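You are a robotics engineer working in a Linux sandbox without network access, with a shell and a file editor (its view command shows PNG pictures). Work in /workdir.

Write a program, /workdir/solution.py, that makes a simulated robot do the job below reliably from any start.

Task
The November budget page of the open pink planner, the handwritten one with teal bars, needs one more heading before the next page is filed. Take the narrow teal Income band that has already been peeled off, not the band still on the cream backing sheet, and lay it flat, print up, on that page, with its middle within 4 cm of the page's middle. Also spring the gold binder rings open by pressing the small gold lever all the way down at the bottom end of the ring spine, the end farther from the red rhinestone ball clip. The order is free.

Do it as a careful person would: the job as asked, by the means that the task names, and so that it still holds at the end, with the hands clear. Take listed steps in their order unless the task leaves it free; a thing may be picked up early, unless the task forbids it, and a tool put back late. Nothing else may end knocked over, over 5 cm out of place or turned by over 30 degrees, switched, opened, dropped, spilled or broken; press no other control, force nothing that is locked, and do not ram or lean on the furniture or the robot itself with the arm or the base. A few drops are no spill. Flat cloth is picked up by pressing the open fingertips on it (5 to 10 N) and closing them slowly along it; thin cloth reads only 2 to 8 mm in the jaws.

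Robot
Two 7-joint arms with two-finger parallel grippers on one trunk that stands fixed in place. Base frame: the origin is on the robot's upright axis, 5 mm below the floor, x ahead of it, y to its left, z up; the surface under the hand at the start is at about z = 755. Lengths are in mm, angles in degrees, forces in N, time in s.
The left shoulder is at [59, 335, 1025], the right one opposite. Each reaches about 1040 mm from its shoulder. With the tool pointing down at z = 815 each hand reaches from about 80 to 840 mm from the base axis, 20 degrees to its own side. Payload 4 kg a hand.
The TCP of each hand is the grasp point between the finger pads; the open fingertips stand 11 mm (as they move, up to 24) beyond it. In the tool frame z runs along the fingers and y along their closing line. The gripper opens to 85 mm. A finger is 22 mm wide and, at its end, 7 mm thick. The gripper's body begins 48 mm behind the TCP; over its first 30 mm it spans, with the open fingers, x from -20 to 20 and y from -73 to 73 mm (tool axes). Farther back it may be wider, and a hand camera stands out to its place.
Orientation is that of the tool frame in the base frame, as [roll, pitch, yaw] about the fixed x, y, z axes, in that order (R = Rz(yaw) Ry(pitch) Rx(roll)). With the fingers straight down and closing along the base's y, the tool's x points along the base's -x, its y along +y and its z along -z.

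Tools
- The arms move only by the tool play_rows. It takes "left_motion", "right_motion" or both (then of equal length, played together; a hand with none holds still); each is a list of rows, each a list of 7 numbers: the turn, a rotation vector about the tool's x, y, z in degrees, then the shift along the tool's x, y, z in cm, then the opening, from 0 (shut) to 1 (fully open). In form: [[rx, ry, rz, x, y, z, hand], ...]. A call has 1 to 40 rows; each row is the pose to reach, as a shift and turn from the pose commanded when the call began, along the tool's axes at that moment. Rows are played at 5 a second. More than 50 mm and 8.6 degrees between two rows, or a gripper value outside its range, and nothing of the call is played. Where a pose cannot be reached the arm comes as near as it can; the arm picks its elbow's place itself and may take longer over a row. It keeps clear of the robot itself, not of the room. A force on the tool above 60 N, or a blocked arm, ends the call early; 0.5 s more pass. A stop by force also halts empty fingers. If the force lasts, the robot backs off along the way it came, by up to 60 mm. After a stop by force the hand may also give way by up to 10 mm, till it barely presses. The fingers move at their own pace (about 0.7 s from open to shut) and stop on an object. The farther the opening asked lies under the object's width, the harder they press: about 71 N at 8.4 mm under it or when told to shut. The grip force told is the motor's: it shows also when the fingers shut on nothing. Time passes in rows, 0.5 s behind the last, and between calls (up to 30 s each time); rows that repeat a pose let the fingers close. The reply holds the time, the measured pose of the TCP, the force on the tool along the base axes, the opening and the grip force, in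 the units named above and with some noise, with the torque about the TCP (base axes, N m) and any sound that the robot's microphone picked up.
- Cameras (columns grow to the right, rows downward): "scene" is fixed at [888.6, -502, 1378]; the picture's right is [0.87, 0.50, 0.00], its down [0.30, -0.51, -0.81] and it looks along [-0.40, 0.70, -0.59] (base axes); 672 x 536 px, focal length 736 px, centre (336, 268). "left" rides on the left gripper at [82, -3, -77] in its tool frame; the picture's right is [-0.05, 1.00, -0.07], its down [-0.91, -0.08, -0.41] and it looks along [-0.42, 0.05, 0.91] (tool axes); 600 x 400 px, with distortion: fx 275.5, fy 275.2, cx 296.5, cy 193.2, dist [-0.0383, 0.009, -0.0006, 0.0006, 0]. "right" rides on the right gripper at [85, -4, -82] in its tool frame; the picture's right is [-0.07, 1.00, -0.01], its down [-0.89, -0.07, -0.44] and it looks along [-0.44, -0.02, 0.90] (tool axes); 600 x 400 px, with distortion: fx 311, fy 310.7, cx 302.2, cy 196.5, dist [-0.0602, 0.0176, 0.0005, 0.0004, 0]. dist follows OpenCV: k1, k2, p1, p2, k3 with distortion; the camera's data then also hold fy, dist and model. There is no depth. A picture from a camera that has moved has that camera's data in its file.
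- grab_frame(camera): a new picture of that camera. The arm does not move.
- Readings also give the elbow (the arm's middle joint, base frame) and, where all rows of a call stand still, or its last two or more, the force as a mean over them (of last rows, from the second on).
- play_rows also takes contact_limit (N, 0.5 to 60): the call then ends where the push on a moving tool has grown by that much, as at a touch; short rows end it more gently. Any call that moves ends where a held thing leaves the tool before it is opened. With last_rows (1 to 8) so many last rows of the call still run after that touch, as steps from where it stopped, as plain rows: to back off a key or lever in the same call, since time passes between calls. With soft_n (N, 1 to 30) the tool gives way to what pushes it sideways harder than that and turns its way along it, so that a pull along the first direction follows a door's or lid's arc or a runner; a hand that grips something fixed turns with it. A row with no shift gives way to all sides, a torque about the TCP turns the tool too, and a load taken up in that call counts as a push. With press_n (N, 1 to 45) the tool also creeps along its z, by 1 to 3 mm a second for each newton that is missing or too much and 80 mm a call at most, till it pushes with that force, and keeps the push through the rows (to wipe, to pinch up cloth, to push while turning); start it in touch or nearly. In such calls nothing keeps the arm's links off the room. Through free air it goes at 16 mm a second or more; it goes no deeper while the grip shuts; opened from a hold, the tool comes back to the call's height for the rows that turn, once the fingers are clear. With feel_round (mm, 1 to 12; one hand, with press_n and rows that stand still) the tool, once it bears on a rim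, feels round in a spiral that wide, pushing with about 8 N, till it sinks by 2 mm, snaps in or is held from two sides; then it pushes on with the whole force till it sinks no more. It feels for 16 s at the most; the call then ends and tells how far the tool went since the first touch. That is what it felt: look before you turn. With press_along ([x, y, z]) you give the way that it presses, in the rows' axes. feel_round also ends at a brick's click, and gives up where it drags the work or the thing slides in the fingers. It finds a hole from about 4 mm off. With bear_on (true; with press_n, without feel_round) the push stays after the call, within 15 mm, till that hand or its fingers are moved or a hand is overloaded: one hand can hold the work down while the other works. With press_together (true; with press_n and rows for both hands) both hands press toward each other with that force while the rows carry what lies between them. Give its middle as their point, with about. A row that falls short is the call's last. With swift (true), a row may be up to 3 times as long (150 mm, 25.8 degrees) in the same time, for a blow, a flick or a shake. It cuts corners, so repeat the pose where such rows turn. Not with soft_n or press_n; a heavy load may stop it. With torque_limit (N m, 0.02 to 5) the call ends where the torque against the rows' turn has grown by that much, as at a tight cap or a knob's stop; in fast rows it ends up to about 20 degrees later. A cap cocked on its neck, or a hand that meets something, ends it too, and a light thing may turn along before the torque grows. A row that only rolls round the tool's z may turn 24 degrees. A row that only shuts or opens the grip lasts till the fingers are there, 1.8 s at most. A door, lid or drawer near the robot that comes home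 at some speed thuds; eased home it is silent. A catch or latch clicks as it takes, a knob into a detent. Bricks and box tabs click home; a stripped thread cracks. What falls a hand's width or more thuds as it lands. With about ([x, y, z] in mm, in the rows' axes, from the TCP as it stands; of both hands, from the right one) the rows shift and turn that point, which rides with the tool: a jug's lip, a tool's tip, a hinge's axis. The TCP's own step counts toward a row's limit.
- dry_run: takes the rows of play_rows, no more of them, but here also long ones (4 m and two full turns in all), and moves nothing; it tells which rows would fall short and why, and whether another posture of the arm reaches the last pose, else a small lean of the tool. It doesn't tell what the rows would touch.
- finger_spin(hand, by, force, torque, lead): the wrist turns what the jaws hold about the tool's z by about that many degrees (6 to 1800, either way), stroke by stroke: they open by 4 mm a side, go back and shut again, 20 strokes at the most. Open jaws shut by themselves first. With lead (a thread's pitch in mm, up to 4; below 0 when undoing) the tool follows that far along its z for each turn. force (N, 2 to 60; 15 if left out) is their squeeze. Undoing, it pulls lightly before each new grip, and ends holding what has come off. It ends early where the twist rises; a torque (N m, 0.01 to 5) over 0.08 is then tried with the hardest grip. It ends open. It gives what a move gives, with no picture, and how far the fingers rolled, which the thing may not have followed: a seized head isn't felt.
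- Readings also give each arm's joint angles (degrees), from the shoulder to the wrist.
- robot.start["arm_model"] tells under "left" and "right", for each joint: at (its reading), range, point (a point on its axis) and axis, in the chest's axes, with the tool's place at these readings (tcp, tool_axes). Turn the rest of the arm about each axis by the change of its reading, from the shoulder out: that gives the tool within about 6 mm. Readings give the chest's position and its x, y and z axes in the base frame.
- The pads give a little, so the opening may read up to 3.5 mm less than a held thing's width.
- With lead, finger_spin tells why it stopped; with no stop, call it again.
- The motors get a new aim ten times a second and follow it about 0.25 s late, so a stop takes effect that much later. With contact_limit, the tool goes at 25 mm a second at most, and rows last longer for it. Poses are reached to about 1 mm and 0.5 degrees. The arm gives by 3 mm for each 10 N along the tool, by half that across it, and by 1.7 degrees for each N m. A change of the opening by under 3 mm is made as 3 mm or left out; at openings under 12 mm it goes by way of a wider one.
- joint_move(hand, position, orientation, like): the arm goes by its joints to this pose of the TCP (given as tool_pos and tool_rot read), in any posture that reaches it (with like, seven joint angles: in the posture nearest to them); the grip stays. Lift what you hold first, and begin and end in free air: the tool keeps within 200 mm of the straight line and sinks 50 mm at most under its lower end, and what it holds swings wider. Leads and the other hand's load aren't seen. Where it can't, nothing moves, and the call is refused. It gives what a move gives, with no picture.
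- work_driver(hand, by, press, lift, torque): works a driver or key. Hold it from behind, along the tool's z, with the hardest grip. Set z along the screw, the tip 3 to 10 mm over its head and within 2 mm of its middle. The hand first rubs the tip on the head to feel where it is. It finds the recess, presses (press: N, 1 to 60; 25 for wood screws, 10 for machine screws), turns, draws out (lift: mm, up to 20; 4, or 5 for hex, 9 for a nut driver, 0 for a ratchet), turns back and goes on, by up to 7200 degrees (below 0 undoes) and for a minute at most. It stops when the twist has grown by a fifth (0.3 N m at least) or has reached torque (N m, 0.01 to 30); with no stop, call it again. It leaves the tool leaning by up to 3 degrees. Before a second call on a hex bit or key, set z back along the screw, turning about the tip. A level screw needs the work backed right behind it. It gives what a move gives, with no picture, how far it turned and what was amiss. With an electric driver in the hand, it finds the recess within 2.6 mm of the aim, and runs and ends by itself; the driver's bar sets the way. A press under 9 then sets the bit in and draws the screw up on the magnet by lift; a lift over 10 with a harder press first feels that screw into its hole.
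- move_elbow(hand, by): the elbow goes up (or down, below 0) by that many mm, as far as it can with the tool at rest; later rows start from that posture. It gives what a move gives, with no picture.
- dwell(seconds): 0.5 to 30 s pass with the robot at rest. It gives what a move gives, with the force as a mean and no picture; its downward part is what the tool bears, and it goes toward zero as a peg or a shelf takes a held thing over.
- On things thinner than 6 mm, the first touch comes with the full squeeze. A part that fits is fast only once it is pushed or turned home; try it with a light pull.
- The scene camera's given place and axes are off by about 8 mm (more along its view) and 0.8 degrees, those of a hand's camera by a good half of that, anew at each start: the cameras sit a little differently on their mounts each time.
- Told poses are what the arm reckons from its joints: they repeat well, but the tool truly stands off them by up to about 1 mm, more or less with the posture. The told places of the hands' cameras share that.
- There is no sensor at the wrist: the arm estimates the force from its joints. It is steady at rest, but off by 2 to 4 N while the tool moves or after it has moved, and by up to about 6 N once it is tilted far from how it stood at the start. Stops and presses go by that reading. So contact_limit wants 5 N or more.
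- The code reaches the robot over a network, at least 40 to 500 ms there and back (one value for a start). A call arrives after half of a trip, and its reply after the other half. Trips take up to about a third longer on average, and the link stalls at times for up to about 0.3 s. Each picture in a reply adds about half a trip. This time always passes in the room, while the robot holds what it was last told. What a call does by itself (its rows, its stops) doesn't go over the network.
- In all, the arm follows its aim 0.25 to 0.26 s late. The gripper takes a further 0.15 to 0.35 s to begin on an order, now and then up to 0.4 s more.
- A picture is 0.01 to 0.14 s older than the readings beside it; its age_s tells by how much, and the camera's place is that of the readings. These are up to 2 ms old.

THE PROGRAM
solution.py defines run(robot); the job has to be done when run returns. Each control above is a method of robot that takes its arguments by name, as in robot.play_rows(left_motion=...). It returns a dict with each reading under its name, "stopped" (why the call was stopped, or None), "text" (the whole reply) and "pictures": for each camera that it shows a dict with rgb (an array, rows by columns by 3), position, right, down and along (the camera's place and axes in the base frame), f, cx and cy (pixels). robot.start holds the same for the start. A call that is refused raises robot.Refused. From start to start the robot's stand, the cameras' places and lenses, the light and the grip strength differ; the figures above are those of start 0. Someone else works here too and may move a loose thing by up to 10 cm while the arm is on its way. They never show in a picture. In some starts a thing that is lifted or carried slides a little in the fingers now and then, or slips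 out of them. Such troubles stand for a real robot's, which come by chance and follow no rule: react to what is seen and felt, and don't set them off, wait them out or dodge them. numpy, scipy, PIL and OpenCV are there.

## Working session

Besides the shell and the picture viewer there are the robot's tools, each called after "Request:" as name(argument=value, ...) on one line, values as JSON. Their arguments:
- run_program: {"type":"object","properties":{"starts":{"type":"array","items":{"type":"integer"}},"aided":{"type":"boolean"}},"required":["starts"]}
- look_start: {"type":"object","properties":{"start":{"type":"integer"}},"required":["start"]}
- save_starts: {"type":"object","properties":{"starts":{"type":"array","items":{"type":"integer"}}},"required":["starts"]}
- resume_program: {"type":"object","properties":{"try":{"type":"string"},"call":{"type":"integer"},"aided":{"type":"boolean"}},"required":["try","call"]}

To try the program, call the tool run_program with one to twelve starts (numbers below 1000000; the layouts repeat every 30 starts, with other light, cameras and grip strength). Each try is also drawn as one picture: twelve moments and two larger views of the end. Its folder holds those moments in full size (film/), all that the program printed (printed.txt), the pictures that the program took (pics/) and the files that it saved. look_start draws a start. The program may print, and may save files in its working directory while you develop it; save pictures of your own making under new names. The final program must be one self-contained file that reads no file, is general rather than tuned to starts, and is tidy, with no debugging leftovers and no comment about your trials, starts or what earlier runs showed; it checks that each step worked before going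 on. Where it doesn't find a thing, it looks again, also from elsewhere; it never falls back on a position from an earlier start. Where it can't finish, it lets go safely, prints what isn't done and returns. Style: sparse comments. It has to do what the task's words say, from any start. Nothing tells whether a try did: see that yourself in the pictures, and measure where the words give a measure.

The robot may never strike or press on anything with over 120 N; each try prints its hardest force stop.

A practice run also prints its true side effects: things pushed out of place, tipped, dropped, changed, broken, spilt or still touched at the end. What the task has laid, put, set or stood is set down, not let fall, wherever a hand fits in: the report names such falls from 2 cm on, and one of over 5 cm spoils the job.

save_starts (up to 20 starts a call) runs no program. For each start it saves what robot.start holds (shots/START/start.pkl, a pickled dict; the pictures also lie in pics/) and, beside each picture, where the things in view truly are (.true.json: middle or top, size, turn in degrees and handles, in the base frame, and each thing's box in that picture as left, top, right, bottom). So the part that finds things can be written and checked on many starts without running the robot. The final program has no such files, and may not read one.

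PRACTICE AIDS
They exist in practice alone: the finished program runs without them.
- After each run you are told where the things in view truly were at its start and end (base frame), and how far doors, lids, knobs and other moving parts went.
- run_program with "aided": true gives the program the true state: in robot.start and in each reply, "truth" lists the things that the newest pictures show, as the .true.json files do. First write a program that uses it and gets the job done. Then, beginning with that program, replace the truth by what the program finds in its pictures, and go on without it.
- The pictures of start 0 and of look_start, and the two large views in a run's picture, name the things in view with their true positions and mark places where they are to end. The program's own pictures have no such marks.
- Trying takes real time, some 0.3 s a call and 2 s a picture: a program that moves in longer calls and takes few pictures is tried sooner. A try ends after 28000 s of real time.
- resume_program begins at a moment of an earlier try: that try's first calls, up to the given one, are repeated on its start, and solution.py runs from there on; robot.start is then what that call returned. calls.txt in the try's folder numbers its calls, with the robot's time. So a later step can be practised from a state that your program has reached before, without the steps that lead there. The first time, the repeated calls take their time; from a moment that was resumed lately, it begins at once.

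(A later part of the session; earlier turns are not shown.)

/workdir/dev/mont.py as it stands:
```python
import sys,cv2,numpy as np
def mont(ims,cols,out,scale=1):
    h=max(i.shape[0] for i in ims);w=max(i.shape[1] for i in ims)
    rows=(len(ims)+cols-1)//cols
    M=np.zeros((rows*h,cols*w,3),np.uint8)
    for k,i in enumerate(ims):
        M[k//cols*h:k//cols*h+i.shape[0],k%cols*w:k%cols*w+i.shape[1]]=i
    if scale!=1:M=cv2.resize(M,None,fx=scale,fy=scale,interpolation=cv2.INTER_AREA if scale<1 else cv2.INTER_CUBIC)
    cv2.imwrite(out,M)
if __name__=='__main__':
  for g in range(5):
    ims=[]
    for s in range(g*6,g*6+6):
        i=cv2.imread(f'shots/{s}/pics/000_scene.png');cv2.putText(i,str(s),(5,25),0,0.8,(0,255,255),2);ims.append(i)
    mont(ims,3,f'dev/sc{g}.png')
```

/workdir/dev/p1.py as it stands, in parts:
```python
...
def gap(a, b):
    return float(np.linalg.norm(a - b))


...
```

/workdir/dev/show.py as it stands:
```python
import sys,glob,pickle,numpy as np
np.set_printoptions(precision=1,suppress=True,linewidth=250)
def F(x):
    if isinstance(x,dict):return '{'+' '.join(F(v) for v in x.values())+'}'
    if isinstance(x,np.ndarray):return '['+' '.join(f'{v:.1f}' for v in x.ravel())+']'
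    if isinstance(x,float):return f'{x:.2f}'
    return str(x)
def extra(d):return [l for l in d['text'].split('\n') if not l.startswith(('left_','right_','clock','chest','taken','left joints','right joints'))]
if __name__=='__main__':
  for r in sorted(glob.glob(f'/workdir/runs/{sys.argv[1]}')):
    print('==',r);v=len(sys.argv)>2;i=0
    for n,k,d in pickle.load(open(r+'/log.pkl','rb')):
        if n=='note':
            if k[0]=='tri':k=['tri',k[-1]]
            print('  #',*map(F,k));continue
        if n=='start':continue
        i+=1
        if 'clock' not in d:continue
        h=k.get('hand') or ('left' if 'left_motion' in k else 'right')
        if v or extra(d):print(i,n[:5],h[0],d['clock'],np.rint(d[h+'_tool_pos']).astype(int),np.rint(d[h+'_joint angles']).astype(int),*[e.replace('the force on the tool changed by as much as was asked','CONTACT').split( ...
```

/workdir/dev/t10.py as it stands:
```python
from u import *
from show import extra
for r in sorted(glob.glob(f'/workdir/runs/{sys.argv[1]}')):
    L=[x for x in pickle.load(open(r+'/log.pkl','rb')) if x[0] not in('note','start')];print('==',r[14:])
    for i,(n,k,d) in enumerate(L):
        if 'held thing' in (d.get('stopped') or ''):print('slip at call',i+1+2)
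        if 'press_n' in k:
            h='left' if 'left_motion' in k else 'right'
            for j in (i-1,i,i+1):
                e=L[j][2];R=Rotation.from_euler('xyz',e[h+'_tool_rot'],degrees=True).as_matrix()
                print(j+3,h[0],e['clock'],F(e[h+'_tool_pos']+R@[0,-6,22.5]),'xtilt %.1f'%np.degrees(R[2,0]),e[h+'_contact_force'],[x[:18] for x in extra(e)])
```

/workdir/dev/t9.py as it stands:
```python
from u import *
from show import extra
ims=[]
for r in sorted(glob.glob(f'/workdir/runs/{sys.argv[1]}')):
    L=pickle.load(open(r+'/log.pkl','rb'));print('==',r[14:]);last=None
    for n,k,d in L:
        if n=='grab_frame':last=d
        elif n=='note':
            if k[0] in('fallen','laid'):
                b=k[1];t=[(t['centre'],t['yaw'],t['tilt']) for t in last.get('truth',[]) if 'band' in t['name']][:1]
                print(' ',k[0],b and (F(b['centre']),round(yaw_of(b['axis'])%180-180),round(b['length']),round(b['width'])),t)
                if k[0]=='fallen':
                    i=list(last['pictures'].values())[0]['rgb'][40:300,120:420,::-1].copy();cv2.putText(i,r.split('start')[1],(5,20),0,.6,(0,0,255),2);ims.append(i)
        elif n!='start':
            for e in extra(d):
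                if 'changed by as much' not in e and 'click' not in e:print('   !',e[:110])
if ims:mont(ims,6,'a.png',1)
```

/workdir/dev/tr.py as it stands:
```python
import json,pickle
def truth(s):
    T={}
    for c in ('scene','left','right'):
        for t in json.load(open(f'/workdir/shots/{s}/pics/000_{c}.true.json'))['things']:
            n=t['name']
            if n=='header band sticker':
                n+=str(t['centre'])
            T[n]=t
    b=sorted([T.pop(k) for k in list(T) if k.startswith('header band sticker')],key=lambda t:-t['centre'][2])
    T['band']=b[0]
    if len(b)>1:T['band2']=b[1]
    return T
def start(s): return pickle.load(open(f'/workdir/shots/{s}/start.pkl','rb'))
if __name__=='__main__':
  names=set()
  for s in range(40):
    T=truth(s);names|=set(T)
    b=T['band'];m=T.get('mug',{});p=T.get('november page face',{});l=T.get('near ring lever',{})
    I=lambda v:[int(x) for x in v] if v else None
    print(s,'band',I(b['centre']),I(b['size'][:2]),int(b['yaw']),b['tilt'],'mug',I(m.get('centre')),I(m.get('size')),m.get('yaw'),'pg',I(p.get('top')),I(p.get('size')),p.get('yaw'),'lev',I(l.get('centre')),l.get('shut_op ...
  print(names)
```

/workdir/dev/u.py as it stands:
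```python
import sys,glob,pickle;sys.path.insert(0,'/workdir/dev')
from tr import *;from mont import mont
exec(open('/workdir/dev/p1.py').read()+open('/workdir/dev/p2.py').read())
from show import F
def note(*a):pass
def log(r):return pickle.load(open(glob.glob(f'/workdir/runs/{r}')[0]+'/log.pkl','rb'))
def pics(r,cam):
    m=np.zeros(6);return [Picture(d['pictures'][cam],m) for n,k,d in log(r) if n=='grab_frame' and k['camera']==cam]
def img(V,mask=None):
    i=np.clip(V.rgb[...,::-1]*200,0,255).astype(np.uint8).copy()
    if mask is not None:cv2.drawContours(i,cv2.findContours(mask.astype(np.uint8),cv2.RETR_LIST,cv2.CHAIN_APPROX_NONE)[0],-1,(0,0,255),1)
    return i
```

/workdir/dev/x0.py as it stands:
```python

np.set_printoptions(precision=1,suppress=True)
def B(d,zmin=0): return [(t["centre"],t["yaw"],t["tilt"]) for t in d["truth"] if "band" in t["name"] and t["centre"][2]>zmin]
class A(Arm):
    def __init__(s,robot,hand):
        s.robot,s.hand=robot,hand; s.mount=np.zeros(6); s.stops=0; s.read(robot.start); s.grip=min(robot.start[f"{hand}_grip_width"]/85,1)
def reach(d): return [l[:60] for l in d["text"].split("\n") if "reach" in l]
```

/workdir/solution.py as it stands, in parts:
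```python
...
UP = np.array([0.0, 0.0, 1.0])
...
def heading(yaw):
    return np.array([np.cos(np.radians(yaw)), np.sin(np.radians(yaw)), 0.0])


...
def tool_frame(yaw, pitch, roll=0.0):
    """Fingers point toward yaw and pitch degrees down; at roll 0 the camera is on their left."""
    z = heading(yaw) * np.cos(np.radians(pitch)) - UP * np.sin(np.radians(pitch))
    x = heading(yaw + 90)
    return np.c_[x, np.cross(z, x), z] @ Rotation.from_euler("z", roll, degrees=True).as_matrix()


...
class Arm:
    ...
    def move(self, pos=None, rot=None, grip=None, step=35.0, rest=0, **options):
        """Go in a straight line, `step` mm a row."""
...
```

Request:
run_program(starts=[21,14,17,9], aided=true)

```text
start 21: the program ran to its end; ended at 207 s after 125 calls; force stops 0; side effects: header band tipped; header band is still touched; picture: runs/024_start21/film.png
truly, at the start (base frame, mm): header band sticker middle [533.0, 23.0, 844.0], turned -85.0 degrees; november page face top [828.0, 69.0, 770.0], turned -54.0 degrees; near ring lever middle [789.0, -63.0, 766.0], turned to 0.0 degrees (shut 0.0, open 27.0); zero key middle [602.0, 267.0, 769.0], slid to -0.0 (shut 0.0, open 2.0); double zero key middle [619.0, 250.0, 769.0], slid to -0.0 (shut 0.0, open 2.0); one key middle [618.0, 282.0, 769.0], slid to -0.0 (shut 0.0, open 2.0); point key middle [635.0, 233.0, 769.0], slid to -0.0 (shut 0.0, open 2.0); two key middle [634.0, 265.0, 769.0], slid to -0.0 (shut 0.0, open 2.0); equals key middle [651.0, 216.0, 769.0], slid to -0.0 (shut 0.0, open 2.0); three key middle [650.0, 248.0, 769.0], slid to -0.0 (shut 0.0, open 2.0); four key middle [633.0, 297.0, 769.0], slid to -0.0 (shut 0.0, open 2.0); five key middle [650.0, 280.0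, 769.0], slid to -0.0 (shut 0.0, open 2.0); plus key middle [667.0, 231.0, 769.0], slid to -0.0 (shut 0.0, open 2.0); six key middle [666.0, 263.0, 769.0], slid to -0.0 (shut 0.0, open 2.0); seven key middle [649.0, 312.0, 769.0], slid to -0.0 (shut 0.0, open 2.0); header band sticker middle [638.0, -139.0, 755.0], turned -81.0 degrees
truly, at the end (base frame, mm): header band sticker middle [466.0, -347.0, 999.0], turned -119.0 degrees; november page face top [828.0, 69.0, 770.0], turned -54.0 degrees; near ring lever middle [788.0, -63.0, 761.0], turned to 27.0 degrees (shut 0.0, open 27.0); zero key middle [602.0, 267.0, 769.0], slid to -0.0 (shut 0.0, open 2.0); one key middle [618.0, 282.0, 769.0], slid to -0.0 (shut 0.0, open 2.0); four key middle [633.0, 297.0, 769.0], slid to -0.0 (shut 0.0, open 2.0); double zero key middle [619.0, 250.0, 769.0], slid to -0.0 (shut 0.0, open 2.0); seven key middle [649.0, 312.0, 769.0], slid to -0.0 (shut 0.0, open 2.0); two key middle [634.0, 265.0, 769.0], slid to -0.0 (shut 0.0, open 2.0); five key middle [650.0, 280.0, 769.0], slid to -0.0 (shut 0.0, open 2.0); clear key middle [665.0, 327.0, 769.0], slid to -0.0 (shut 0.0, open 2.0); eight key middle [665.0, 295.0, 769.0], slid to -0.0 (shut 0.0, open 2.0); point key middle [635.0, 233.0, 769.0], slid to -0.0 (shut 0.0, open 2.0); three key middle [650.0, 248.0, 769.0], slid to -0.0 (shut 0.0, open 2.0); six key middle [666.0, 263.0, 769.0], slid to -0.0 (shut 0.0, open 2.0); off key middle [681.0, 310.0, 769.0], slid to -0.0 (shut 0.0, open 2.0)
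truly, parts that move: near ring lever turns from 0 (shut) to 27 (open) degrees: 0 at the start, 0 to 27 on the way, 27 at the end; zero key slides from 0 (shut) to 2 (open) mm: -0 at the start, -0 to -0 on the way, -0 at the end; double zero key slides from 0 (shut) to 2 (open) mm: -0 at the start, -0 to -0 on the way, -0 at the end; one key slides from 0 (shut) to 2 (open) mm: -0 at the start, -0 to -0 on the way, -0 at the end; point key slides from 0 (shut) to 2 (open) mm: -0 at the start, -0 to -0 on the way, -0 at the end; two key slides from 0 (shut) to 2 (open) mm: -0 at the start, -0 to -0 on the way, -0 at the end; equals key slides from 0 (shut) to 2 (open) mm: -0 at the start, -0 to -0 on the way, -0 at the end; three key slides from 0 (shut) to 2 (open) mm: -0 at the start, -0 to -0 on the way, -0 at the end
Done: opening the rings
injected 4 0.68
Noticed: the band slipped out of the jaws
Not done: laying the band on the page (the peeled band was not found)
Done: clearing the hands

start 14: the program ran to its end; ended at 114 s after 70 calls; force stops 0; side effects: header band was dropped, not set down; picture: runs/024_start14/film.png
truly, at the start (base frame, mm): header band sticker middle [455.0, 50.0, 836.0], turned -93.0 degrees; november page face top [754.0, 55.0, 762.0], turned -62.0 degrees; near ring lever middle [697.0, -69.0, 758.0], turned to 0.0 degrees (shut 0.0, open 27.0); header band sticker middle [537.0, -124.0, 747.0], turned -89.0 degrees; header backing sheet middle [547.0, -124.0, 747.0], turned -89.0 degrees; washi tape roll middle [585.0, -341.0, 756.0], turned -112.0 degrees; washi tape roll middle [554.0, -383.0, 756.0], turned -62.0 degrees; equals key middle [531.0, 285.0, 762.0], slid to -0.0 (shut 0.0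, open 2.0); plus key middle [552.0, 281.0, 762.0], slid to -0.0 (shut 0.0, open 2.0); point key middle [536.0, 308.0, 762.0], slid to -0.0 (shut 0.0, open 2.0); patterned tray middle [592.0, -379.0, 753.0], turned -81.0 degrees; three key middle [557.0, 304.0, 762.0], slid to -0.0 (shut 0.0, open 2.0); minus key middle [574.0, 276.0, 762.0], slid to -0.0 (shut 0.0, open 2.0); double zero key middle [541.0, 331.0, 762.0], slid to -0.0 (shut 0.0, open 2.0); six key middle [578.0, 299.0, 762.0], slid to -0.0 (shut 0.0, open 2.0); two key middle [562.0, 327.0, 762.0], slid to -0.0 (shut 0.0, open 2.0)
truly, at the end (base frame, mm): header band sticker middle [753.0, 58.0, 762.0], turned -60.0 degrees; november page face top [754.0, 55.0, 762.0], turned -62.0 degrees; near ring lever middle [696.0, -69.0, 754.0], turned to 27.0 degrees (shut 0.0, open 27.0); equals key middle [531.0, 285.0, 762.0], slid to -0.0 (shut 0.0, open 2.0); plus key middle [552.0, 281.0, 762.0], slid to -0.0 (shut 0.0, open 2.0); minus key middle [574.0, 276.0, 762.0], slid to -0.0 (shut 0.0, open 2.0); washi tape roll middle [554.0, -383.0, 756.0], turned -62.0 degrees; washi tape roll middle [585.0, -341.0, 756.0], turned -112.0 degrees; times key middle [595.0, 272.0, 762.0], slid to -0.0 (shut 0.0, open 2.0); calculator middle [599.0, 307.0, 754.0], turned -101.0 degrees; patterned tray middle [592.0, -379.0, 753.0], turned -81.0 degrees; divide key middle [616.0, 268.0, 762.0], slid to -0.0 (shut 0.0, open 2.0); washi tape roll middle [593.0, -418.0, 755.0], turned -12.0 degrees; washi tape roll middle [630.0, -381.0, 756.0], turned 38.0 degrees; header band sticker middle [537.0, -124.0, 747.0], turned -89.0 degrees; header backing sheet middle [547.0, -124.0, 747.0], turned -89.0 degrees
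truly, parts that move: near ring lever turns from 0 (shut) to 27 (open) degrees: 0 at the start, 0 to 27 on the way, 27 at the end; equals key slides from 0 (shut) to 2 (open) mm: -0 at the start, -0 to -0 on the way, -0 at the end; plus key slides from 0 (shut) to 2 (open) mm: -0 at the start, -0 to -0 on the way, -0 at the end; point key slides from 0 (shut) to 2 (open) mm: -0 at the start, -0 to -0 on the way, -0 at the end; three key slides from 0 (shut) to 2 (open) mm: -0 at the start, -0 to -0 on the way, -0 at the end; minus key slides from 0 (shut) to 2 (open) mm: -0 at the start, -0 to -0 on the way, -0 at the end; double zero key slides from 0 (shut) to 2 (open) mm: -0 at the start, -0 to -0 on the way, -0 at the end; six key slides from 0 (shut) to 2 (open) mm: -0 at the start, -0 to -0 on the way, -0 at the end
Done: opening the rings
injected 4 0.73
Noticed: the band slipped out of the jaws
Done: laying the band on the page
Done: clearing the hands

start 17: the program ran to its end; ended at 173 s after 81 calls; force stops 0; side effects: none; picture: runs/024_start17/film.png
truly, at the start (base frame, mm): header band sticker middle [528.0, 61.0, 851.0], turned -95.0 degrees; november page face top [826.0, 57.0, 775.0], turned -64.0 degrees; near ring lever middle [765.0, -66.0, 770.0], turned to 0.0 degrees (shut 0.0, open 27.0); mug middle [526.0, 34.0, 805.0], turned -95.0 degrees; zero key middle [684.0, 318.0, 774.0], slid to -0.0 (shut 0.0, open 2.0); double zero key middle [700.0, 301.0, 774.0], slid to -0.0 (shut 0.0, open 2.0); point key middle [716.0, 284.0, 774.0], slid to -0.0 (shut 0.0, open 2.0); one key middle [699.0, 333.0, 774.0], slid to -0.0 (shut 0.0, open 2.0); two key middle [715.0, 316.0, 774.0], slid to -0.0 (shut 0.0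, open 2.0); equals key middle [732.0, 267.0, 774.0], slid to -0.0 (shut 0.0, open 2.0); three key middle [732.0, 299.0, 774.0], slid to -0.0 (shut 0.0, open 2.0); four key middle [715.0, 348.0, 774.0], slid to -0.0 (shut 0.0, open 2.0); five key middle [731.0, 331.0, 774.0], slid to -0.0 (shut 0.0, open 2.0); header band sticker middle [604.0, -116.0, 760.0], turned -91.0 degrees; plus key middle [748.0, 282.0, 774.0], slid to -0.0 (shut 0.0, open 2.0); header backing sheet middle [614.0, -116.0, 759.0], turned -91.0 degrees
truly, at the end (base frame, mm): header band sticker middle [827.0, 57.0, 775.0], turned -75.0 degrees; november page face top [826.0, 57.0, 775.0], turned -64.0 degrees; near ring lever middle [765.0, -66.0, 766.0], turned to 27.0 degrees (shut 0.0, open 27.0); washi tape roll middle [627.0, -344.0, 769.0], turned -70.0 degrees; washi tape roll middle [669.0, -303.0, 769.0], turned -120.0 degrees; zero key middle [684.0, 318.0, 774.0], slid to -0.0 (shut 0.0, open 2.0); patterned tray middle [670.0, -345.0, 766.0], turned -89.0 degrees; washi tape roll middle [666.0, -388.0, 768.0], turned -20.0 degrees; one key middle [699.0, 333.0, 774.0], slid to -0.0 (shut 0.0, open 2.0); double zero key middle [700.0, 301.0, 774.0], slid to -0.0 (shut 0.0, open 2.0); four key middle [715.0, 348.0, 774.0], slid to -0.0 (shut 0.0, open 2.0); two key middle [715.0, 316.0, 774.0], slid to -0.0 (shut 0.0, open 2.0); point key middle [716.0, 284.0, 774.0], slid to -0.0 (shut 0.0, open 2.0); washi tape roll middle [712.0, -353.0, 768.0], turned 30.0 degrees; five key middle [731.0, 331.0, 774.0], slid to -0.0 (shut 0.0, open 2.0); seven key middle [730.0, 363.0, 774.0], slid to -0.0 (shut 0.0, open 2.0)
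truly, parts that move: near ring lever turns from 0 (shut) to 27 (open) degrees: 0 at the start, 0 to 27 on the way, 27 at the end; zero key slides from 0 (shut) to 2 (open) mm: -0 at the start, -0 to -0 on the way, -0 at the end; double zero key slides from 0 (shut) to 2 (open) mm: -0 at the start, -0 to -0 on the way, -0 at the end; point key slides from 0 (shut) to 2 (open) mm: -0 at the start, -0 to -0 on the way, -0 at the end; one key slides from 0 (shut) to 2 (open) mm: -0 at the start, -0 to -0 on the way, -0 at the end; two key slides from 0 (shut) to 2 (open) mm: -0 at the start, -0 to -0 on the way, -0 at the end; equals key slides from 0 (shut) to 2 (open) mm: -0 at the start, -0 to -0 on the way, -0 at the end; three key slides from 0 (shut) to 2 (open) mm: -0 at the start, -0 to -0 on the way, -0 at the end
Done: opening the rings
injected 4 0.19
Noticed: the band slipped out of the jaws
Done: laying the band on the page
Done: clearing the hands

start 9: the program ran to its end; ended at 180 s after 92 calls; force stops 0; side effects: none; picture: runs/024_start9/film.png
truly, at the start (base frame, mm): header band sticker middle [420.0, 78.0, 834.0], turned -90.0 degrees; november page face top [718.0, 97.0, 762.0], turned -59.0 degrees; near ring lever middle [666.0, -31.0, 757.0], turned to 0.0 degrees (shut 0.0, open 27.0); divide key middle [554.0, 359.0, 761.0], slid to -0.0 (shut 0.0, open 2.0); times key middle [533.0, 365.0, 761.0], slid to -0.0 (shut 0.0, open 2.0); minus key middle [513.0, 371.0, 761.0], slid to -0.0 (shut 0.0, open 2.0); percent key middle [561.0, 382.0, 761.0], slid to -0.0 (shut 0.0, open 2.0); nine key middle [540.0, 388.0, 761.0], slid to -0.0 (shut 0.0, open 2.0); plus key middle [492.0, 377.0, 761.0], slid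 to -0.0 (shut 0.0, open 2.0); six key middle [519.0, 394.0, 761.0], slid to -0.0 (shut 0.0, open 2.0); three key middle [499.0, 400.0, 761.0], slid to -0.0 (shut 0.0, open 2.0); off key middle [567.0, 404.0, 761.0], slid to -0.0 (shut 0.0, open 2.0); eight key middle [546.0, 410.0, 761.0], slid to -0.0 (shut 0.0, open 2.0); equals key middle [471.0, 383.0, 761.0], slid to -0.0 (shut 0.0, open 2.0); five key middle [526.0, 416.0, 761.0], slid to -0.0 (shut 0.0, open 2.0); calculator middle [541.0, 400.0, 753.0], turned -106.0 degrees
truly, at the end (base frame, mm): header band sticker middle [717.0, 99.0, 761.0], turned -58.0 degrees; november page face top [718.0, 97.0, 761.0], turned -59.0 degrees; near ring lever middle [665.0, -31.0, 753.0], turned to 27.0 degrees (shut 0.0, open 27.0); times key middle [533.0, 365.0, 761.0], slid to -0.0 (shut 0.0, open 2.0); minus key middle [513.0, 371.0, 761.0], slid to -0.0 (shut 0.0, open 2.0); divide key middle [554.0, 359.0, 761.0], slid to -0.0 (shut 0.0, open 2.0); plus key middle [492.0, 377.0, 761.0], slid to -0.0 (shut 0.0, open 2.0); nine key middle [540.0, 388.0, 761.0], slid to -0.0 (shut 0.0, open 2.0); six key middle [519.0, 394.0, 761.0], slid to -0.0 (shut 0.0, open 2.0); percent key middle [561.0, 382.0, 761.0], slid to -0.0 (shut 0.0, open 2.0); equals key middle [471.0, 383.0, 761.0], slid to -0.0 (shut 0.0, open 2.0); three key middle [499.0, 400.0, 761.0], slid to -0.0 (shut 0.0, open 2.0); washi tape roll middle [581.0, -338.0, 755.0], turned -50.0 degrees; eight key middle [546.0, 410.0, 761.0], slid to -0.0 (shut 0.0, open 2.0); five key middle [526.0, 416.0, 761.0], slid to -0.0 (shut 0.0, open 2.0); point key middle [478.0, 406.0, 761.0], slid to -0.0 (shut 0.0, open 2.0)
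truly, parts that move: near ring lever turns from 0 (shut) to 27 (open) degrees: 0 at the start, 0 to 27 on the way, 27 at the end; divide key slides from 0 (shut) to 2 (open) mm: -0 at the start, -0 to -0 on the way, -0 at the end; times key slides from 0 (shut) to 2 (open) mm: -0 at the start, -0 to -0 on the way, -0 at the end; minus key slides from 0 (shut) to 2 (open) mm: -0 at the start, -0 to -0 on the way, -0 at the end; percent key slides from 0 (shut) to 2 (open) mm: -0 at the start, -0 to -0 on the way, -0 at the end; nine key slides from 0 (shut) to 2 (open) mm: -0 at the start, -0 to -0 on the way, -0 at the end; plus key slides from 0 (shut) to 2 (open) mm: -0 at the start, -0 to -0 on the way, -0 at the end; six key slides from 0 (shut) to 2 (open) mm: -0 at the start, -0 to -0 on the way, -0 at the end
Done: opening the rings
injected 4 0.28
Noticed: the band slipped out of the jaws
Done: laying the band on the page
Done: clearing the hands
```

```bash
cd /workdir/dev && python3 t10.py '024*21'; python3 t9.py '024*'; python3 t9.py '024*21' >/dev/null
```

```text
== 024_start21
slip at call 45
== 024_start14
  fallen ('[728.8 48.1 761.2]', -67, 124, 7) [([730.0, 48.0, 762.0], -67.0, 0)]
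  fallen ('[752.8 57.1 761.2]', -60, 124, 7) [([753.0, 58.0, 762.0], -60.0, 0)]
  laid ('[752.0 57.9 761.2]', -60, 124, 7) [([753.0, 58.0, 762.0], -60.0, 0)]
== 024_start17
  fallen ('[754.1 38.0 774.9]', -79, 124, 8) [([756.0, 36.0, 775.0], -78.0, 0)]
  fallen ('[793.1 50.0 774.9]', -74, 124, 8) [([794.0, 48.0, 775.0], -74.0, 0)]
   ! left hand out of reach, approached as far as the arm can: row 6 (row 6: joint 4 at its end (1 is at the should
  fallen ('[827.1 58.0 774.9]', -75, 124, 8) [([827.0, 57.0, 775.0], -75.0, 0)]
  laid ('[827.2 58.7 774.9]', -75, 124, 8) [([827.0, 57.0, 775.0], -75.0, 0)]
== 024_start21
  fallen None [([533.0, 23.0, 844.0], -85.0, 0)]
  laid None [([533.0, 23.0, 844.0], -85.0, 0)]
  fallen None [([738.0, -2.0, 893.0], -53.0, 52)]
  laid None [([467.0, -348.0, 997.0], -119.0, 73)]
== 024_start9
  fallen ('[651.3 64.4 761.2]', -70, 123, 7) [([653.0, 66.0, 762.0], -69.0, 0)]
  fallen ('[686.3 83.4 761.2]', -62, 123, 7) [([687.0, 83.0, 762.0], -62.0, 0)]
  fallen ('[702.3 89.4 761.2]', -60, 123, 7) [([703.0, 90.0, 761.0], -61.0, 0)]
  fallen ('[716.3 98.4 761.2]', -58, 123, 7) [([717.0, 99.0, 761.0], -58.0, 0)]
  laid ('[716.2 98.6 761.2]', -58, 123, 7) [([717.0, 99.0, 761.0], -58.0, 0)]
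```

View /workdir/dev/a.png

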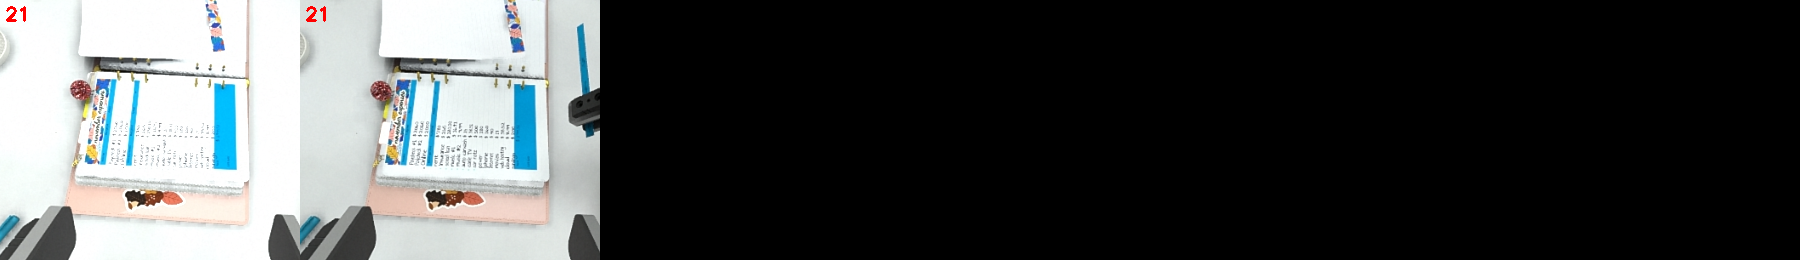

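View /workdir/runs/024_start21/film.png

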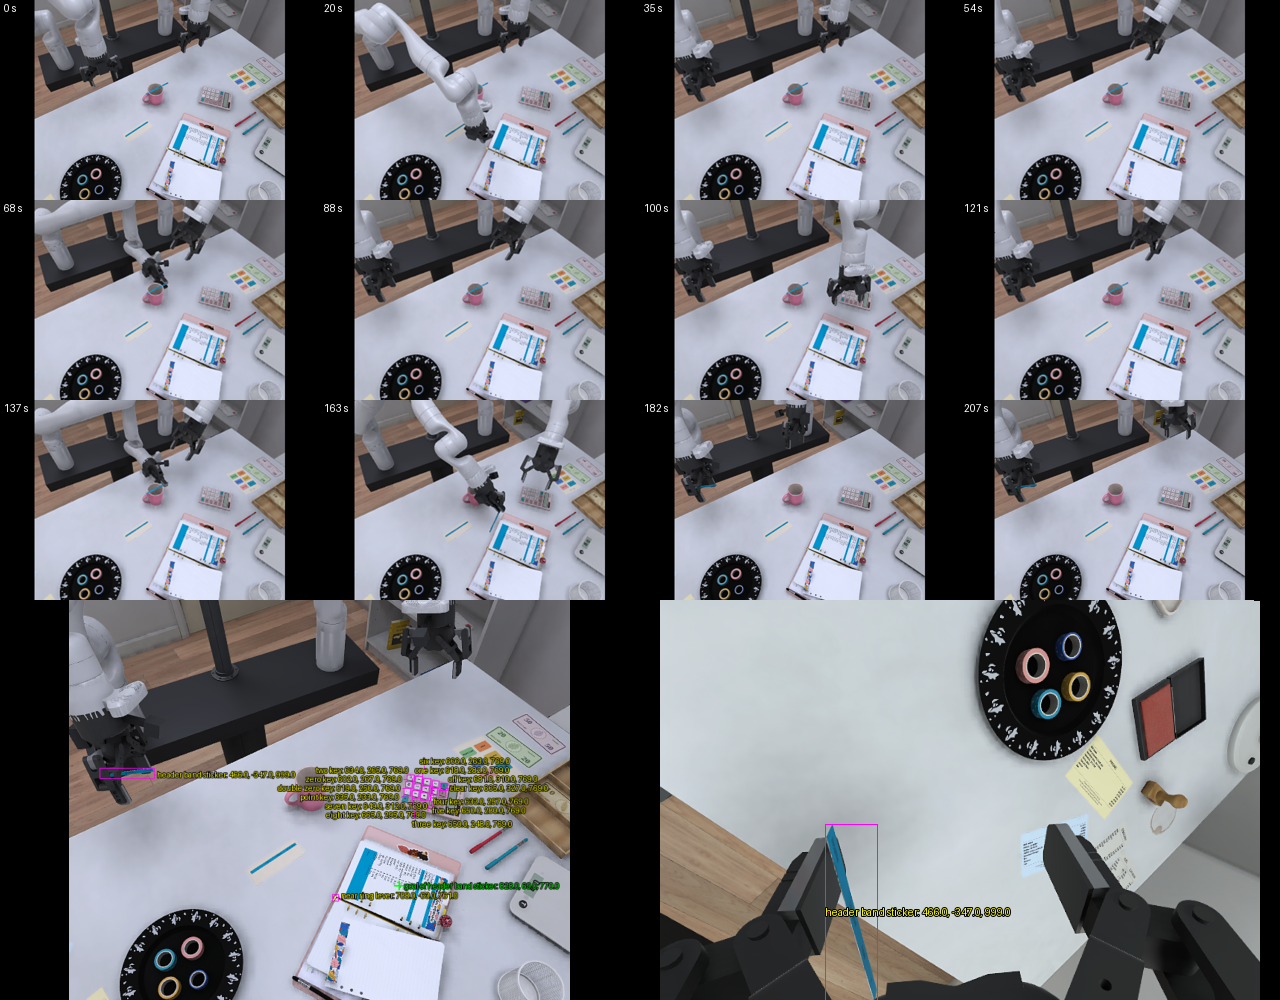

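```bash
cd /workdir/dev && cat > t11.py <<'E'
from u import *
from show import extra
L=log(sys.argv[1]);i=0;last=None
for n,k,d in L:
    if n=='note':
        if k[0] in('held','band','down'):print('   #',*map(F,k))
        continue
    if n=='start':continue
    i+=1
    if 'clock' in d:
        last=d
        if 'right_motion' in k and i>28:print(i,d['clock'],d['right_tool_pos'],d['right_grip_width'],d['right_grasp_force'],d['right_contact_force'],[e[:40] for e in extra(d)])
    elif i>28:
        R=Rotation.from_euler('xyz',last['right_tool_rot'],degrees=True).as_matrix()
        for t in d.get('truth',[]):
            if 'band' in t['name'] and gap(np.array(t['centre']),last['right_tool_pos'])<100:print('     ',i,'band in tool',F((t['centre']-np.array(last['right_tool_pos']))@R),t['tilt'])
    if i>int(sys.argv[2]):break
E
python3 t11.py 024_start21 103
```

```text
   # band [533.2 22.0 844.0] 94.58 123.08 [534.2 12.0 844.0] 39.00 32.59 0.94
31 63.3 [467.6, 63.2, 905.5] 29.7 0.0 [1.6, -1.9, 1.8] []
      32 band in tool [-45.0 -61.7 62.0] 0
33 65.0 [467.6, 62.6, 845.0] 29.7 0.1 [-1.9, -2.2, 2.5] []
      34 band in tool [-44.6 -1.3 62.1] 0
35 68.0 [517.7, 66.8, 845.9] 29.7 0.0 [-0.8, -2.0, 1.1] []
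36 69.8 [517.7, 66.9, 846.0] 0.0 25.9 [-0.8, -1.9, 1.1] []
37 71.3 [517.8, 66.8, 885.2] 3.2 0.1 [0.4, -2.3, -0.1] []
      38 band in tool [-43.8 -11.4 11.8] 14
   # held [15.6 0.0 12.0 -107.5 0.0 12.0] [35.4 -0.0 11.4 -87.7 0.0 11.2]
39 73.8 [517.4, 67.4, 845.2] 0.0 26.1 [0.5, -1.6, 0.9] []
40 75.4 [517.2, 67.5, 845.1] 30.0 0.0 [0.2, -1.1, 2.4] []
41 77.5 [467.0, 63.2, 845.6] 30.0 0.0 [0.3, -2.5, 2.5] []
42 78.3 [468.2, 62.8, 845.4] 30.0 0.1 [-0.2, -2.1, 1.5] []
43 82.3 [467.8, 62.4, 886.3] 0.0 28.3 [-0.8, -2.7, 1.2] []
44 83.8 [467.3, 62.8, 1005.2] 30.0 0.1 [-1.1, -1.6, 1.3] []
45 88.0 [520.0, -329.8, 1024.4] 85.3 0.1 [-0.4, 0.7, 0.7] []
51 94.5 [520.0, -329.9, 1024.3] 85.3 0.1 [0.6, 1.2, -1.1] []
52 95.3 [520.1, -330.0, 1024.5] 85.3 0.1 [0.4, 0.0, 0.3] []
57 103.4 [520.2, -330.2, 1024.5] 85.3 0.0 [0.4, 2.2, 0.2] []
58 104.2 [520.1, -330.2, 1025.5] 85.3 0.1 [0.1, 0.3, 0.2] []
   # band [532.7 22.9 844.4] 94.33 122.29 [533.7 11.9 844.4] 39.00 33.19 0.92
71 130.2 [467.4, 62.5, 905.6] 30.0 0.0 [-0.2, -2.5, 2.5] []
      72 band in tool [-44.1 -62.1 62.1] 0
73 132.0 [467.6, 63.3, 845.9] 30.0 0.1 [0.2, -0.8, 1.6] []
      74 band in tool [-45.0 -1.7 62.3] 0
75 134.9 [517.2, 67.2, 845.6] 30.0 0.0 [-1.6, -1.9, 1.9] []
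76 136.8 [517.1, 67.2, 845.5] 0.0 26.1 [-1.5, -2.0, 1.8] []
77 138.4 [517.0, 66.9, 886.3] 0.0 26.0 [1.3, -1.3, 1.8] []
      78 band in tool [-45.0 -1.3 12.4] 0
   # held [16.0 0.0 12.0 -106.3 0.0 12.0] [15.8 -0.0 11.5 -106.5 -0.0 12.0]
      80 band in tool [-45.1 -0.8 12.5] 0
81 142.4 [516.8, 66.8, 960.9] 0.0 26.2 [-0.8, -1.0, 1.6] []
82 145.3 [705.6, 32.9, 913.1] 0.0 25.9 [-0.8, 0.9, 1.6] []
      84 band in tool [-44.7 -0.8 13.3] 52
      85 band in tool [-44.7 -0.8 13.3] 52
   # held [15.8 -0.0 11.5 -106.5 -0.0 12.0] [18.3 0.0 12.7 -104.0 0.0 12.7]
86 149.1 [794.0, 97.0, 816.0] 0.0 26.1 [-1.3, 0.3, 0.1] []
87 153.9 [794.6, 96.8, 792.2] 0.0 25.6 [-0.6, 0.5, 2.6] ['stopped in row 20 (right hand): the forc']
   # down [0.6 -0.2 -1.3]
88 154.7 [794.0, 96.5, 794.6] 0.0 26.1 [-0.3, 0.8, 0.1] []
89 156.6 [794.3, 97.1, 796.0] 14.0 0.0 [0.3, 1.7, 3.2] []
90 158.4 [774.1, 81.5, 799.1] 14.0 0.0 [0.7, 1.0, 2.7] []
91 160.0 [706.1, 29.9, 914.3] 14.0 0.1 [-0.7, 1.3, 0.0] []
      93 band in tool [-45.1 -8.9 20.1] 52
      95 band in tool [-45.2 -9.0 20.0] 52
      96 band in tool [-45.2 -9.0 20.0] 52
97 165.8 [706.3, 30.3, 1005.0] 14.0 0.1 [-2.8, 0.2, -0.1] []
98 169.0 [521.1, -330.9, 1023.9] 85.3 0.1 [-0.3, 0.6, 0.5] []
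      100 band in tool [-44.8 -43.6 6.4] 73
103 177.2 [521.3, -330.7, 1023.8] 85.3 0.0 [-0.1, -0.2, 0.5] []
104 178.0 [520.3, -330.2, 1024.9] 85.3 0.0 [-0.4, 0.2, -0.2] []
```

```bash
cd /workdir && sed -n '86,94p' runs/024_start21/calls.txt; cat >> dev/x0.py <<'E'
def intool(robot,arm,what,cam="right"):
    d=robot.grab_frame(camera=cam)
    print(what,[((np.array(c)-arm.pos)@arm.rot,c,y,t) for c,y,t in B(d,762)])
E
cat > dev/x1.py <<'E'
def run(robot):
    arm=A(robot,"right")
    intool(robot,arm,"shut")
    arm.move(grip=0.16,rest=3); intool(robot,arm,"open")
    robot.dwell(seconds=2); intool(robot,arm,"waited")
    up=heading(36)
    arm.move(arm.pos-10*up+2*UP,step=5); intool(robot,arm,"back 10")
    arm.move(arm.pos-15*up+3*UP,step=5); intool(robot,arm,"back 25")
    arm.move(grip=0.5,rest=1); intool(robot,arm,"wide")
E
cat dev/final_v1.py dev/x0.py dev/x1.py > solution.py
```

```text
86 146.3 s grab_frame
87 146.6 s grab_frame
88 149.1 s play_rows
89 153.9 s play_rows
90 154.7 s play_rows
91 156.6 s play_rows
92 158.4 s play_rows
93 160.0 s play_rows
94 160.9 s play_rows
```

Request:
resume_program(try="024_start21", call=90, aided=true)

```text
start 21: the program ran to its end; ended at 165 s after 11 calls; force stops 0; side effects: budget page edge is still touched; picture: runs/025_start21/film.png
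truly, at the start (base frame, mm): header band sticker middle [533.0, 23.0, 844.0], turned -85.0 degrees; november page face top [828.0, 69.0, 770.0], turned -54.0 degrees; near ring lever middle [789.0, -63.0, 766.0], turned to 0.0 degrees (shut 0.0, open 27.0); zero key middle [602.0, 267.0, 769.0], slid to -0.0 (shut 0.0, open 2.0); double zero key middle [619.0, 250.0, 769.0], slid to -0.0 (shut 0.0, open 2.0); one key middle [618.0, 282.0, 769.0], slid to -0.0 (shut 0.0, open 2.0); point key middle [635.0, 233.0, 769.0], slid to -0.0 (shut 0.0, open 2.0); two key middle [634.0, 265.0, 769.0], slid to -0.0 (shut 0.0, open 2.0); equals key middle [651.0, 216.0, 769.0], slid to -0.0 (shut 0.0, open 2.0); three key middle [650.0, 248.0, 769.0], slid to -0.0 (shut 0.0, open 2.0); four key middle [633.0, 297.0, 769.0], slid to -0.0 (shut 0.0, open 2.0); five key middle [650.0, 280.0, 769.0], slid to -0.0 (shut 0.0, open 2.0); plus key middle [667.0, 231.0, 769.0], slid to -0.0 (shut 0.0, open 2.0); six key middle [666.0, 263.0, 769.0], slid to -0.0 (shut 0.0, open 2.0); seven key middle [649.0, 312.0, 769.0], slid to -0.0 (shut 0.0, open 2.0); header band sticker middle [638.0, -139.0, 755.0], turned -81.0 degrees
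truly, at the end (base frame, mm): header band sticker middle [823.0, 63.0, 770.0], turned -55.0 degrees; november page face top [828.0, 69.0, 770.0], turned -54.0 degrees; near ring lever middle [788.0, -63.0, 761.0], turned to 27.0 degrees (shut 0.0, open 27.0); november budget page edge middle [807.0, 90.0, 769.0], turned to 0.1 degrees (shut -50.0, open 50.0); october budget page edge middle [807.0, 90.0, 769.0], turned to -0.0 degrees (shut -50.0, open 50.0); planner front cover middle [810.0, 97.0, 756.0], turned to -0.0 degrees (shut 90.0, open 0.0); filed pages middle [827.0, 72.0, 763.0], turned to -0.2 degrees (shut 0.0, open 178.0); oak leaf sticker middle [781.0, 155.0, 758.0], turned -54.0 degrees; november budget page middle [853.0, 31.0, 770.0], turned to -0.4 degrees (shut 0.0, open 180.0); binder rings middle [868.0, 14.0, 769.0], turned to 30.0 degrees (shut 0.0, open 30.0); planner spine middle [876.0, 5.0, 758.0], turned to -0.0 degrees (shut 0.0, open 90.0); charm paper clip middle [876.0, 172.0, 768.0], turned -85.0 degrees; ring halves middle [885.0, -9.0, 769.0], turned to 30.0 degrees (shut 0.0, open 30.0); lined page middle [899.0, -29.0, 770.0], turned to -0.4 degrees (shut 0.0, open 180.0); rhinestone paper clip middle [938.0, 93.0, 781.0], turned -85.0 degrees; equals key middle [651.0, 216.0, 769.0], slid to -0.0 (shut 0.0, open 2.0)
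truly, parts that move: near ring lever turns from 0 (shut) to 27 (open) degrees: 0 at the start, 0 to 27 on the way, 27 at the end; zero key slides from 0 (shut) to 2 (open) mm: -0 at the start, -0 to -0 on the way, -0 at the end; double zero key slides from 0 (shut) to 2 (open) mm: -0 at the start, -0 to -0 on the way, -0 at the end; one key slides from 0 (shut) to 2 (open) mm: -0 at the start, -0 to -0 on the way, -0 at the end; point key slides from 0 (shut) to 2 (open) mm: -0 at the start, -0 to -0 on the way, -0 at the end; two key slides from 0 (shut) to 2 (open) mm: -0 at the start, -0 to -0 on the way, -0 at the end; equals key slides from 0 (shut) to 2 (open) mm: -0 at the start, -0 to -0 on the way, -0 at the end; three key slides from 0 (shut) to 2 (open) mm: -0 at the start, -0 to -0 on the way, -0 at the end
shut [(array([-44.8,  -0.8,  12.7]), [827.0, 65.0, 784.0], -52.0, 52)]
open [(array([-44.8,  -6.7,  23.8]), [829.0, 67.0, 773.0], -55.0, 46)]
waited [(array([-44.8,  -6.7,  23.8]), [829.0, 67.0, 773.0], -55.0, 46)]
back 10 [(array([-44.7,  -6.8,  29.2]), [823.0, 63.0, 770.0], -55.0, 0)]
back 25 [(array([-44.5,   3.3,  40.3]), [823.0, 63.0, 770.0], -55.0, 0)]
wide [(array([-45.1,   2.5,  41.5]), [823.0, 63.0, 770.0], -55.0, 0)]
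```

```bash
cd /workdir && cat > dev/zoom.py <<'E'
import sys,glob;sys.path.insert(0,'/workdir/dev')
from mont import *
f=sorted(glob.glob(f'/workdir/runs/{sys.argv[1]}*/pics/*right.png'))[-int(sys.argv[2]):]
mont([cv2.resize(cv2.imread(x)[210:380,230:370],None,fx=2.2,fy=2.2,interpolation=cv2.INTER_CUBIC) for x in f],6,'/workdir/dev/a.png',1)
E
python3 dev/zoom.py 025 6
```

```text
(no output)
```

View /workdir/dev/a.png

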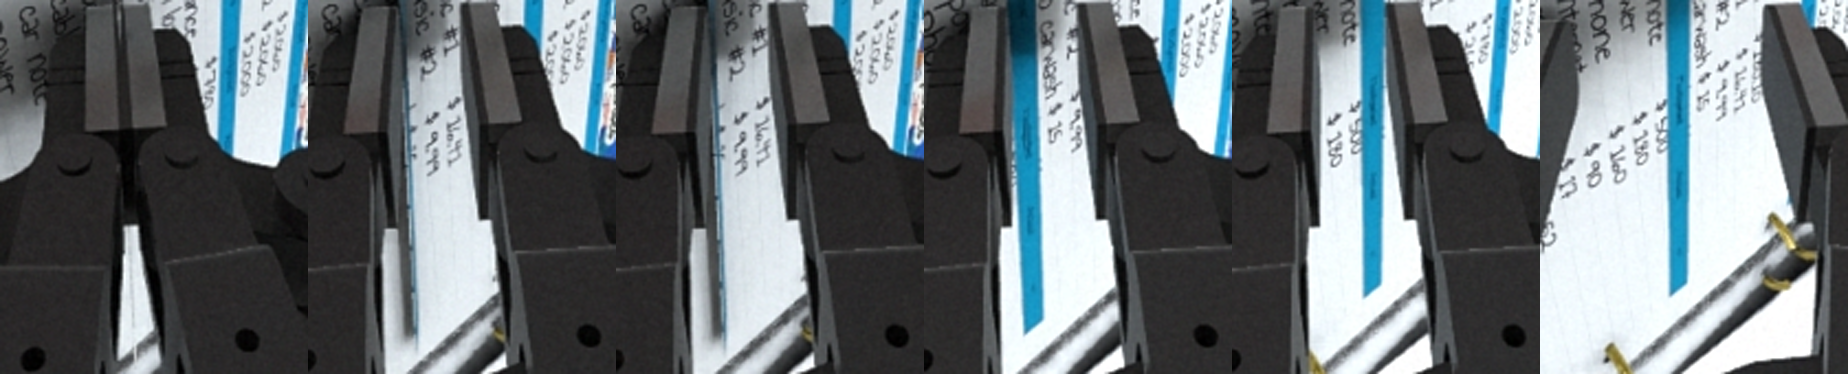

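```bash
cd /workdir && cat > dev/x1.py <<'E'
def run(robot):
    arm=A(robot,"right"); arm.grip=0.16
    intool(robot,arm,"open")
    robot.dwell(seconds=2); intool(robot,arm,"waited")
    up=heading(36)
    arm.move(arm.pos-5*up+1*UP,step=5); intool(robot,arm,"back 5")
    arm.move(arm.pos-5*up+1*UP,step=5); intool(robot,arm,"back 10")
    arm.move(arm.pos-15*up+3*UP,step=5); intool(robot,arm,"back 25")
    arm.move(arm.pos+20*UP,step=5); intool(robot,arm,"up")
E
cat dev/final_v1.py dev/x0.py dev/x1.py > solution.py
```

```text
(no output)
```

Request:
resume_program(try="024_start21", call=91, aided=true)

```text
start 21: the program ran to its end; ended at 166 s after 11 calls; force stops 0; side effects: header band tipped; header band is still touched; picture: runs/026_start21/film.png
truly, at the start (base frame, mm): header band sticker middle [533.0, 23.0, 844.0], turned -85.0 degrees; november page face top [828.0, 69.0, 770.0], turned -54.0 degrees; near ring lever middle [789.0, -63.0, 766.0], turned to 0.0 degrees (shut 0.0, open 27.0); zero key middle [602.0, 267.0, 769.0], slid to -0.0 (shut 0.0, open 2.0); double zero key middle [619.0, 250.0, 769.0], slid to -0.0 (shut 0.0, open 2.0); one key middle [618.0, 282.0, 769.0], slid to -0.0 (shut 0.0, open 2.0); point key middle [635.0, 233.0, 769.0], slid to -0.0 (shut 0.0, open 2.0); two key middle [634.0, 265.0, 769.0], slid to -0.0 (shut 0.0, open 2.0); equals key middle [651.0, 216.0, 769.0], slid to -0.0 (shut 0.0, open 2.0); three key middle [650.0, 248.0, 769.0], slid to -0.0 (shut 0.0, open 2.0); four key middle [633.0, 297.0, 769.0], slid to -0.0 (shut 0.0, open 2.0); five key middle [650.0, 280.0, 769.0], slid to -0.0 (shut 0.0, open 2.0); plus key middle [667.0, 231.0, 769.0], slid to -0.0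 (shut 0.0, open 2.0); six key middle [666.0, 263.0, 769.0], slid to -0.0 (shut 0.0, open 2.0); seven key middle [649.0, 312.0, 769.0], slid to -0.0 (shut 0.0, open 2.0); header band sticker middle [638.0, -139.0, 755.0], turned -81.0 degrees
truly, at the end (base frame, mm): header band sticker middle [805.0, 49.0, 799.0], turned -53.0 degrees; november page face top [828.0, 69.0, 770.0], turned -54.0 degrees; near ring lever middle [788.0, -63.0, 761.0], turned to 27.0 degrees (shut 0.0, open 27.0); november budget page edge middle [807.0, 90.0, 769.0], turned to 0.0 degrees (shut -50.0, open 50.0); october budget page edge middle [807.0, 90.0, 769.0], turned to -0.1 degrees (shut -50.0, open 50.0); planner front cover middle [810.0, 97.0, 756.0], turned to -0.0 degrees (shut 90.0, open 0.0); filed pages middle [827.0, 72.0, 763.0], turned to -0.2 degrees (shut 0.0, open 178.0); oak leaf sticker middle [781.0, 155.0, 758.0], turned -54.0 degrees; november budget page middle [853.0, 31.0, 770.0], turned to -0.4 degrees (shut 0.0, open 180.0); binder rings middle [868.0, 14.0, 769.0], turned to 30.0 degrees (shut 0.0, open 30.0); planner spine middle [876.0, 5.0, 758.0], turned to -0.0 degrees (shut 0.0, open 90.0); charm paper clip middle [876.0, 172.0, 768.0], turned -85.0 degrees; ring halves middle [885.0, -9.0, 769.0], turned to 30.0 degrees (shut 0.0, open 30.0); lined page middle [899.0, -29.0, 770.0], turned to -0.4 degrees (shut 0.0, open 180.0); rhinestone paper clip middle [938.0, 93.0, 781.0], turned -85.0 degrees; equals key middle [651.0, 216.0, 769.0], slid to -0.0 (shut 0.0, open 2.0)
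truly, parts that move: near ring lever turns from 0 (shut) to 27 (open) degrees: 0 at the start, 0 to 27 on the way, 27 at the end; zero key slides from 0 (shut) to 2 (open) mm: -0 at the start, -0 to -0 on the way, -0 at the end; double zero key slides from 0 (shut) to 2 (open) mm: -0 at the start, -0 to -0 on the way, -0 at the end; one key slides from 0 (shut) to 2 (open) mm: -0 at the start, -0 to -0 on the way, -0 at the end; point key slides from 0 (shut) to 2 (open) mm: -0 at the start, -0 to -0 on the way, -0 at the end; two key slides from 0 (shut) to 2 (open) mm: -0 at the start, -0 to -0 on the way, -0 at the end; equals key slides from 0 (shut) to 2 (open) mm: -0 at the start, -0 to -0 on the way, -0 at the end; three key slides from 0 (shut) to 2 (open) mm: -0 at the start, -0 to -0 on the way, -0 at the end
open [(array([-44.8,  -7.7,  19.5]), [826.0, 65.0, 776.0], -53.0, 50)]
waited [(array([-44.8,  -7.7,  19.5]), [826.0, 65.0, 776.0], -53.0, 49)]
back 5 [(array([-44.5,  -7.8,  19.8]), [822.0, 62.0, 776.0], -53.0, 51)]
back 10 [(array([-44.8,  -9.4,  19.5]), [817.0, 58.0, 776.0], -53.0, 52)]
back 25 [(array([-44.9,  -9.5,  19.5]), [805.0, 49.0, 779.0], -53.0, 52)]
up [(array([-45.1,  -9.2,  19.6]), [805.0, 49.0, 799.0], -53.0, 52)]
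```

```bash
cd /workdir && ls runs | tail -2; python3 dev/zoom.py $(ls runs | tail -1) 6
```

```text
025_start21
026_start21
```

View /workdir/dev/a.png

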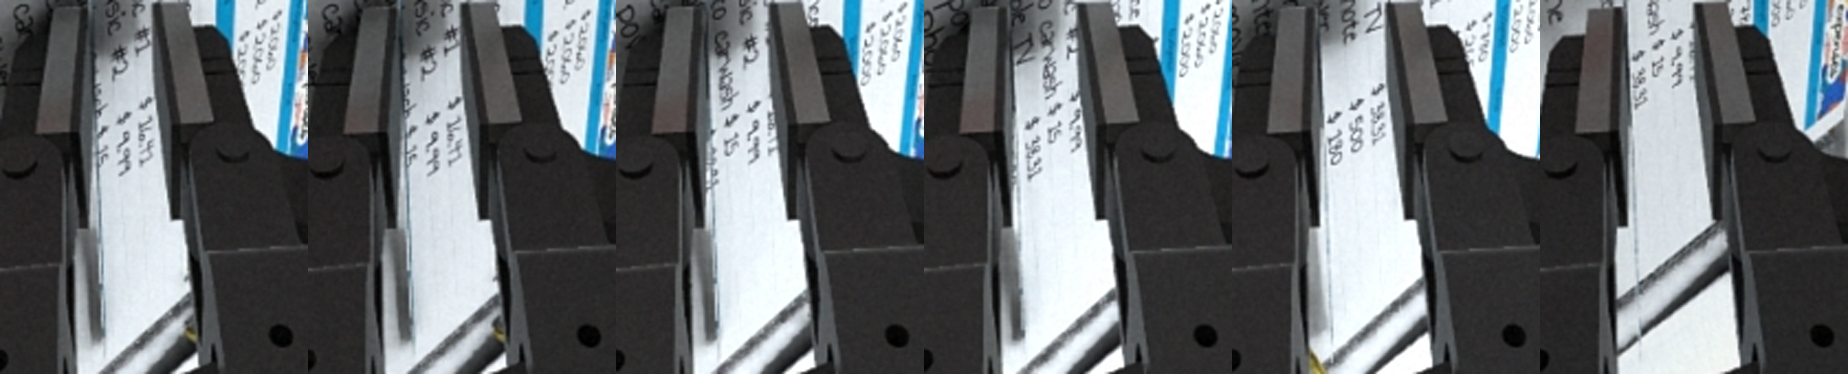

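```bash
cd /workdir && cat > dev/x1.py <<'E'
def run(robot):
    arm=A(robot,"right"); arm.grip=0.16
    up=heading(36); rot=tool_frame(36,52)
    corner=np.array([-11,-7-6,22.])
    spot=np.array([828,69,770.])+(45-11)*heading(126)-4*up
    intool(robot,arm,"stuck")
    for lean in (5,10,15):
        r=Rotation.from_rotvec(lean*up,degrees=True).as_matrix()@rot
        arm.move(spot+8*UP-rot@corner,rot,step=5)
        d=arm.move(spot+1.5*UP-r@corner,r,step=2,contact_limit=8); print(d["stopped"],[l for l in d["text"].split("\n") if "heard" in l]); intool(robot,arm,f"lean {lean}")
        arm.move(arm.pos-20*up,r,step=4); 
        d=arm.move(arm.pos+25*UP,r,step=8); intool(robot,arm,"up")
        if B(robot.grab_frame(camera="left"),762)[0][0][2]<774: break
E
cat dev/final_v1.py dev/x0.py dev/x1.py > solution.py
```

```text
(no output)
```

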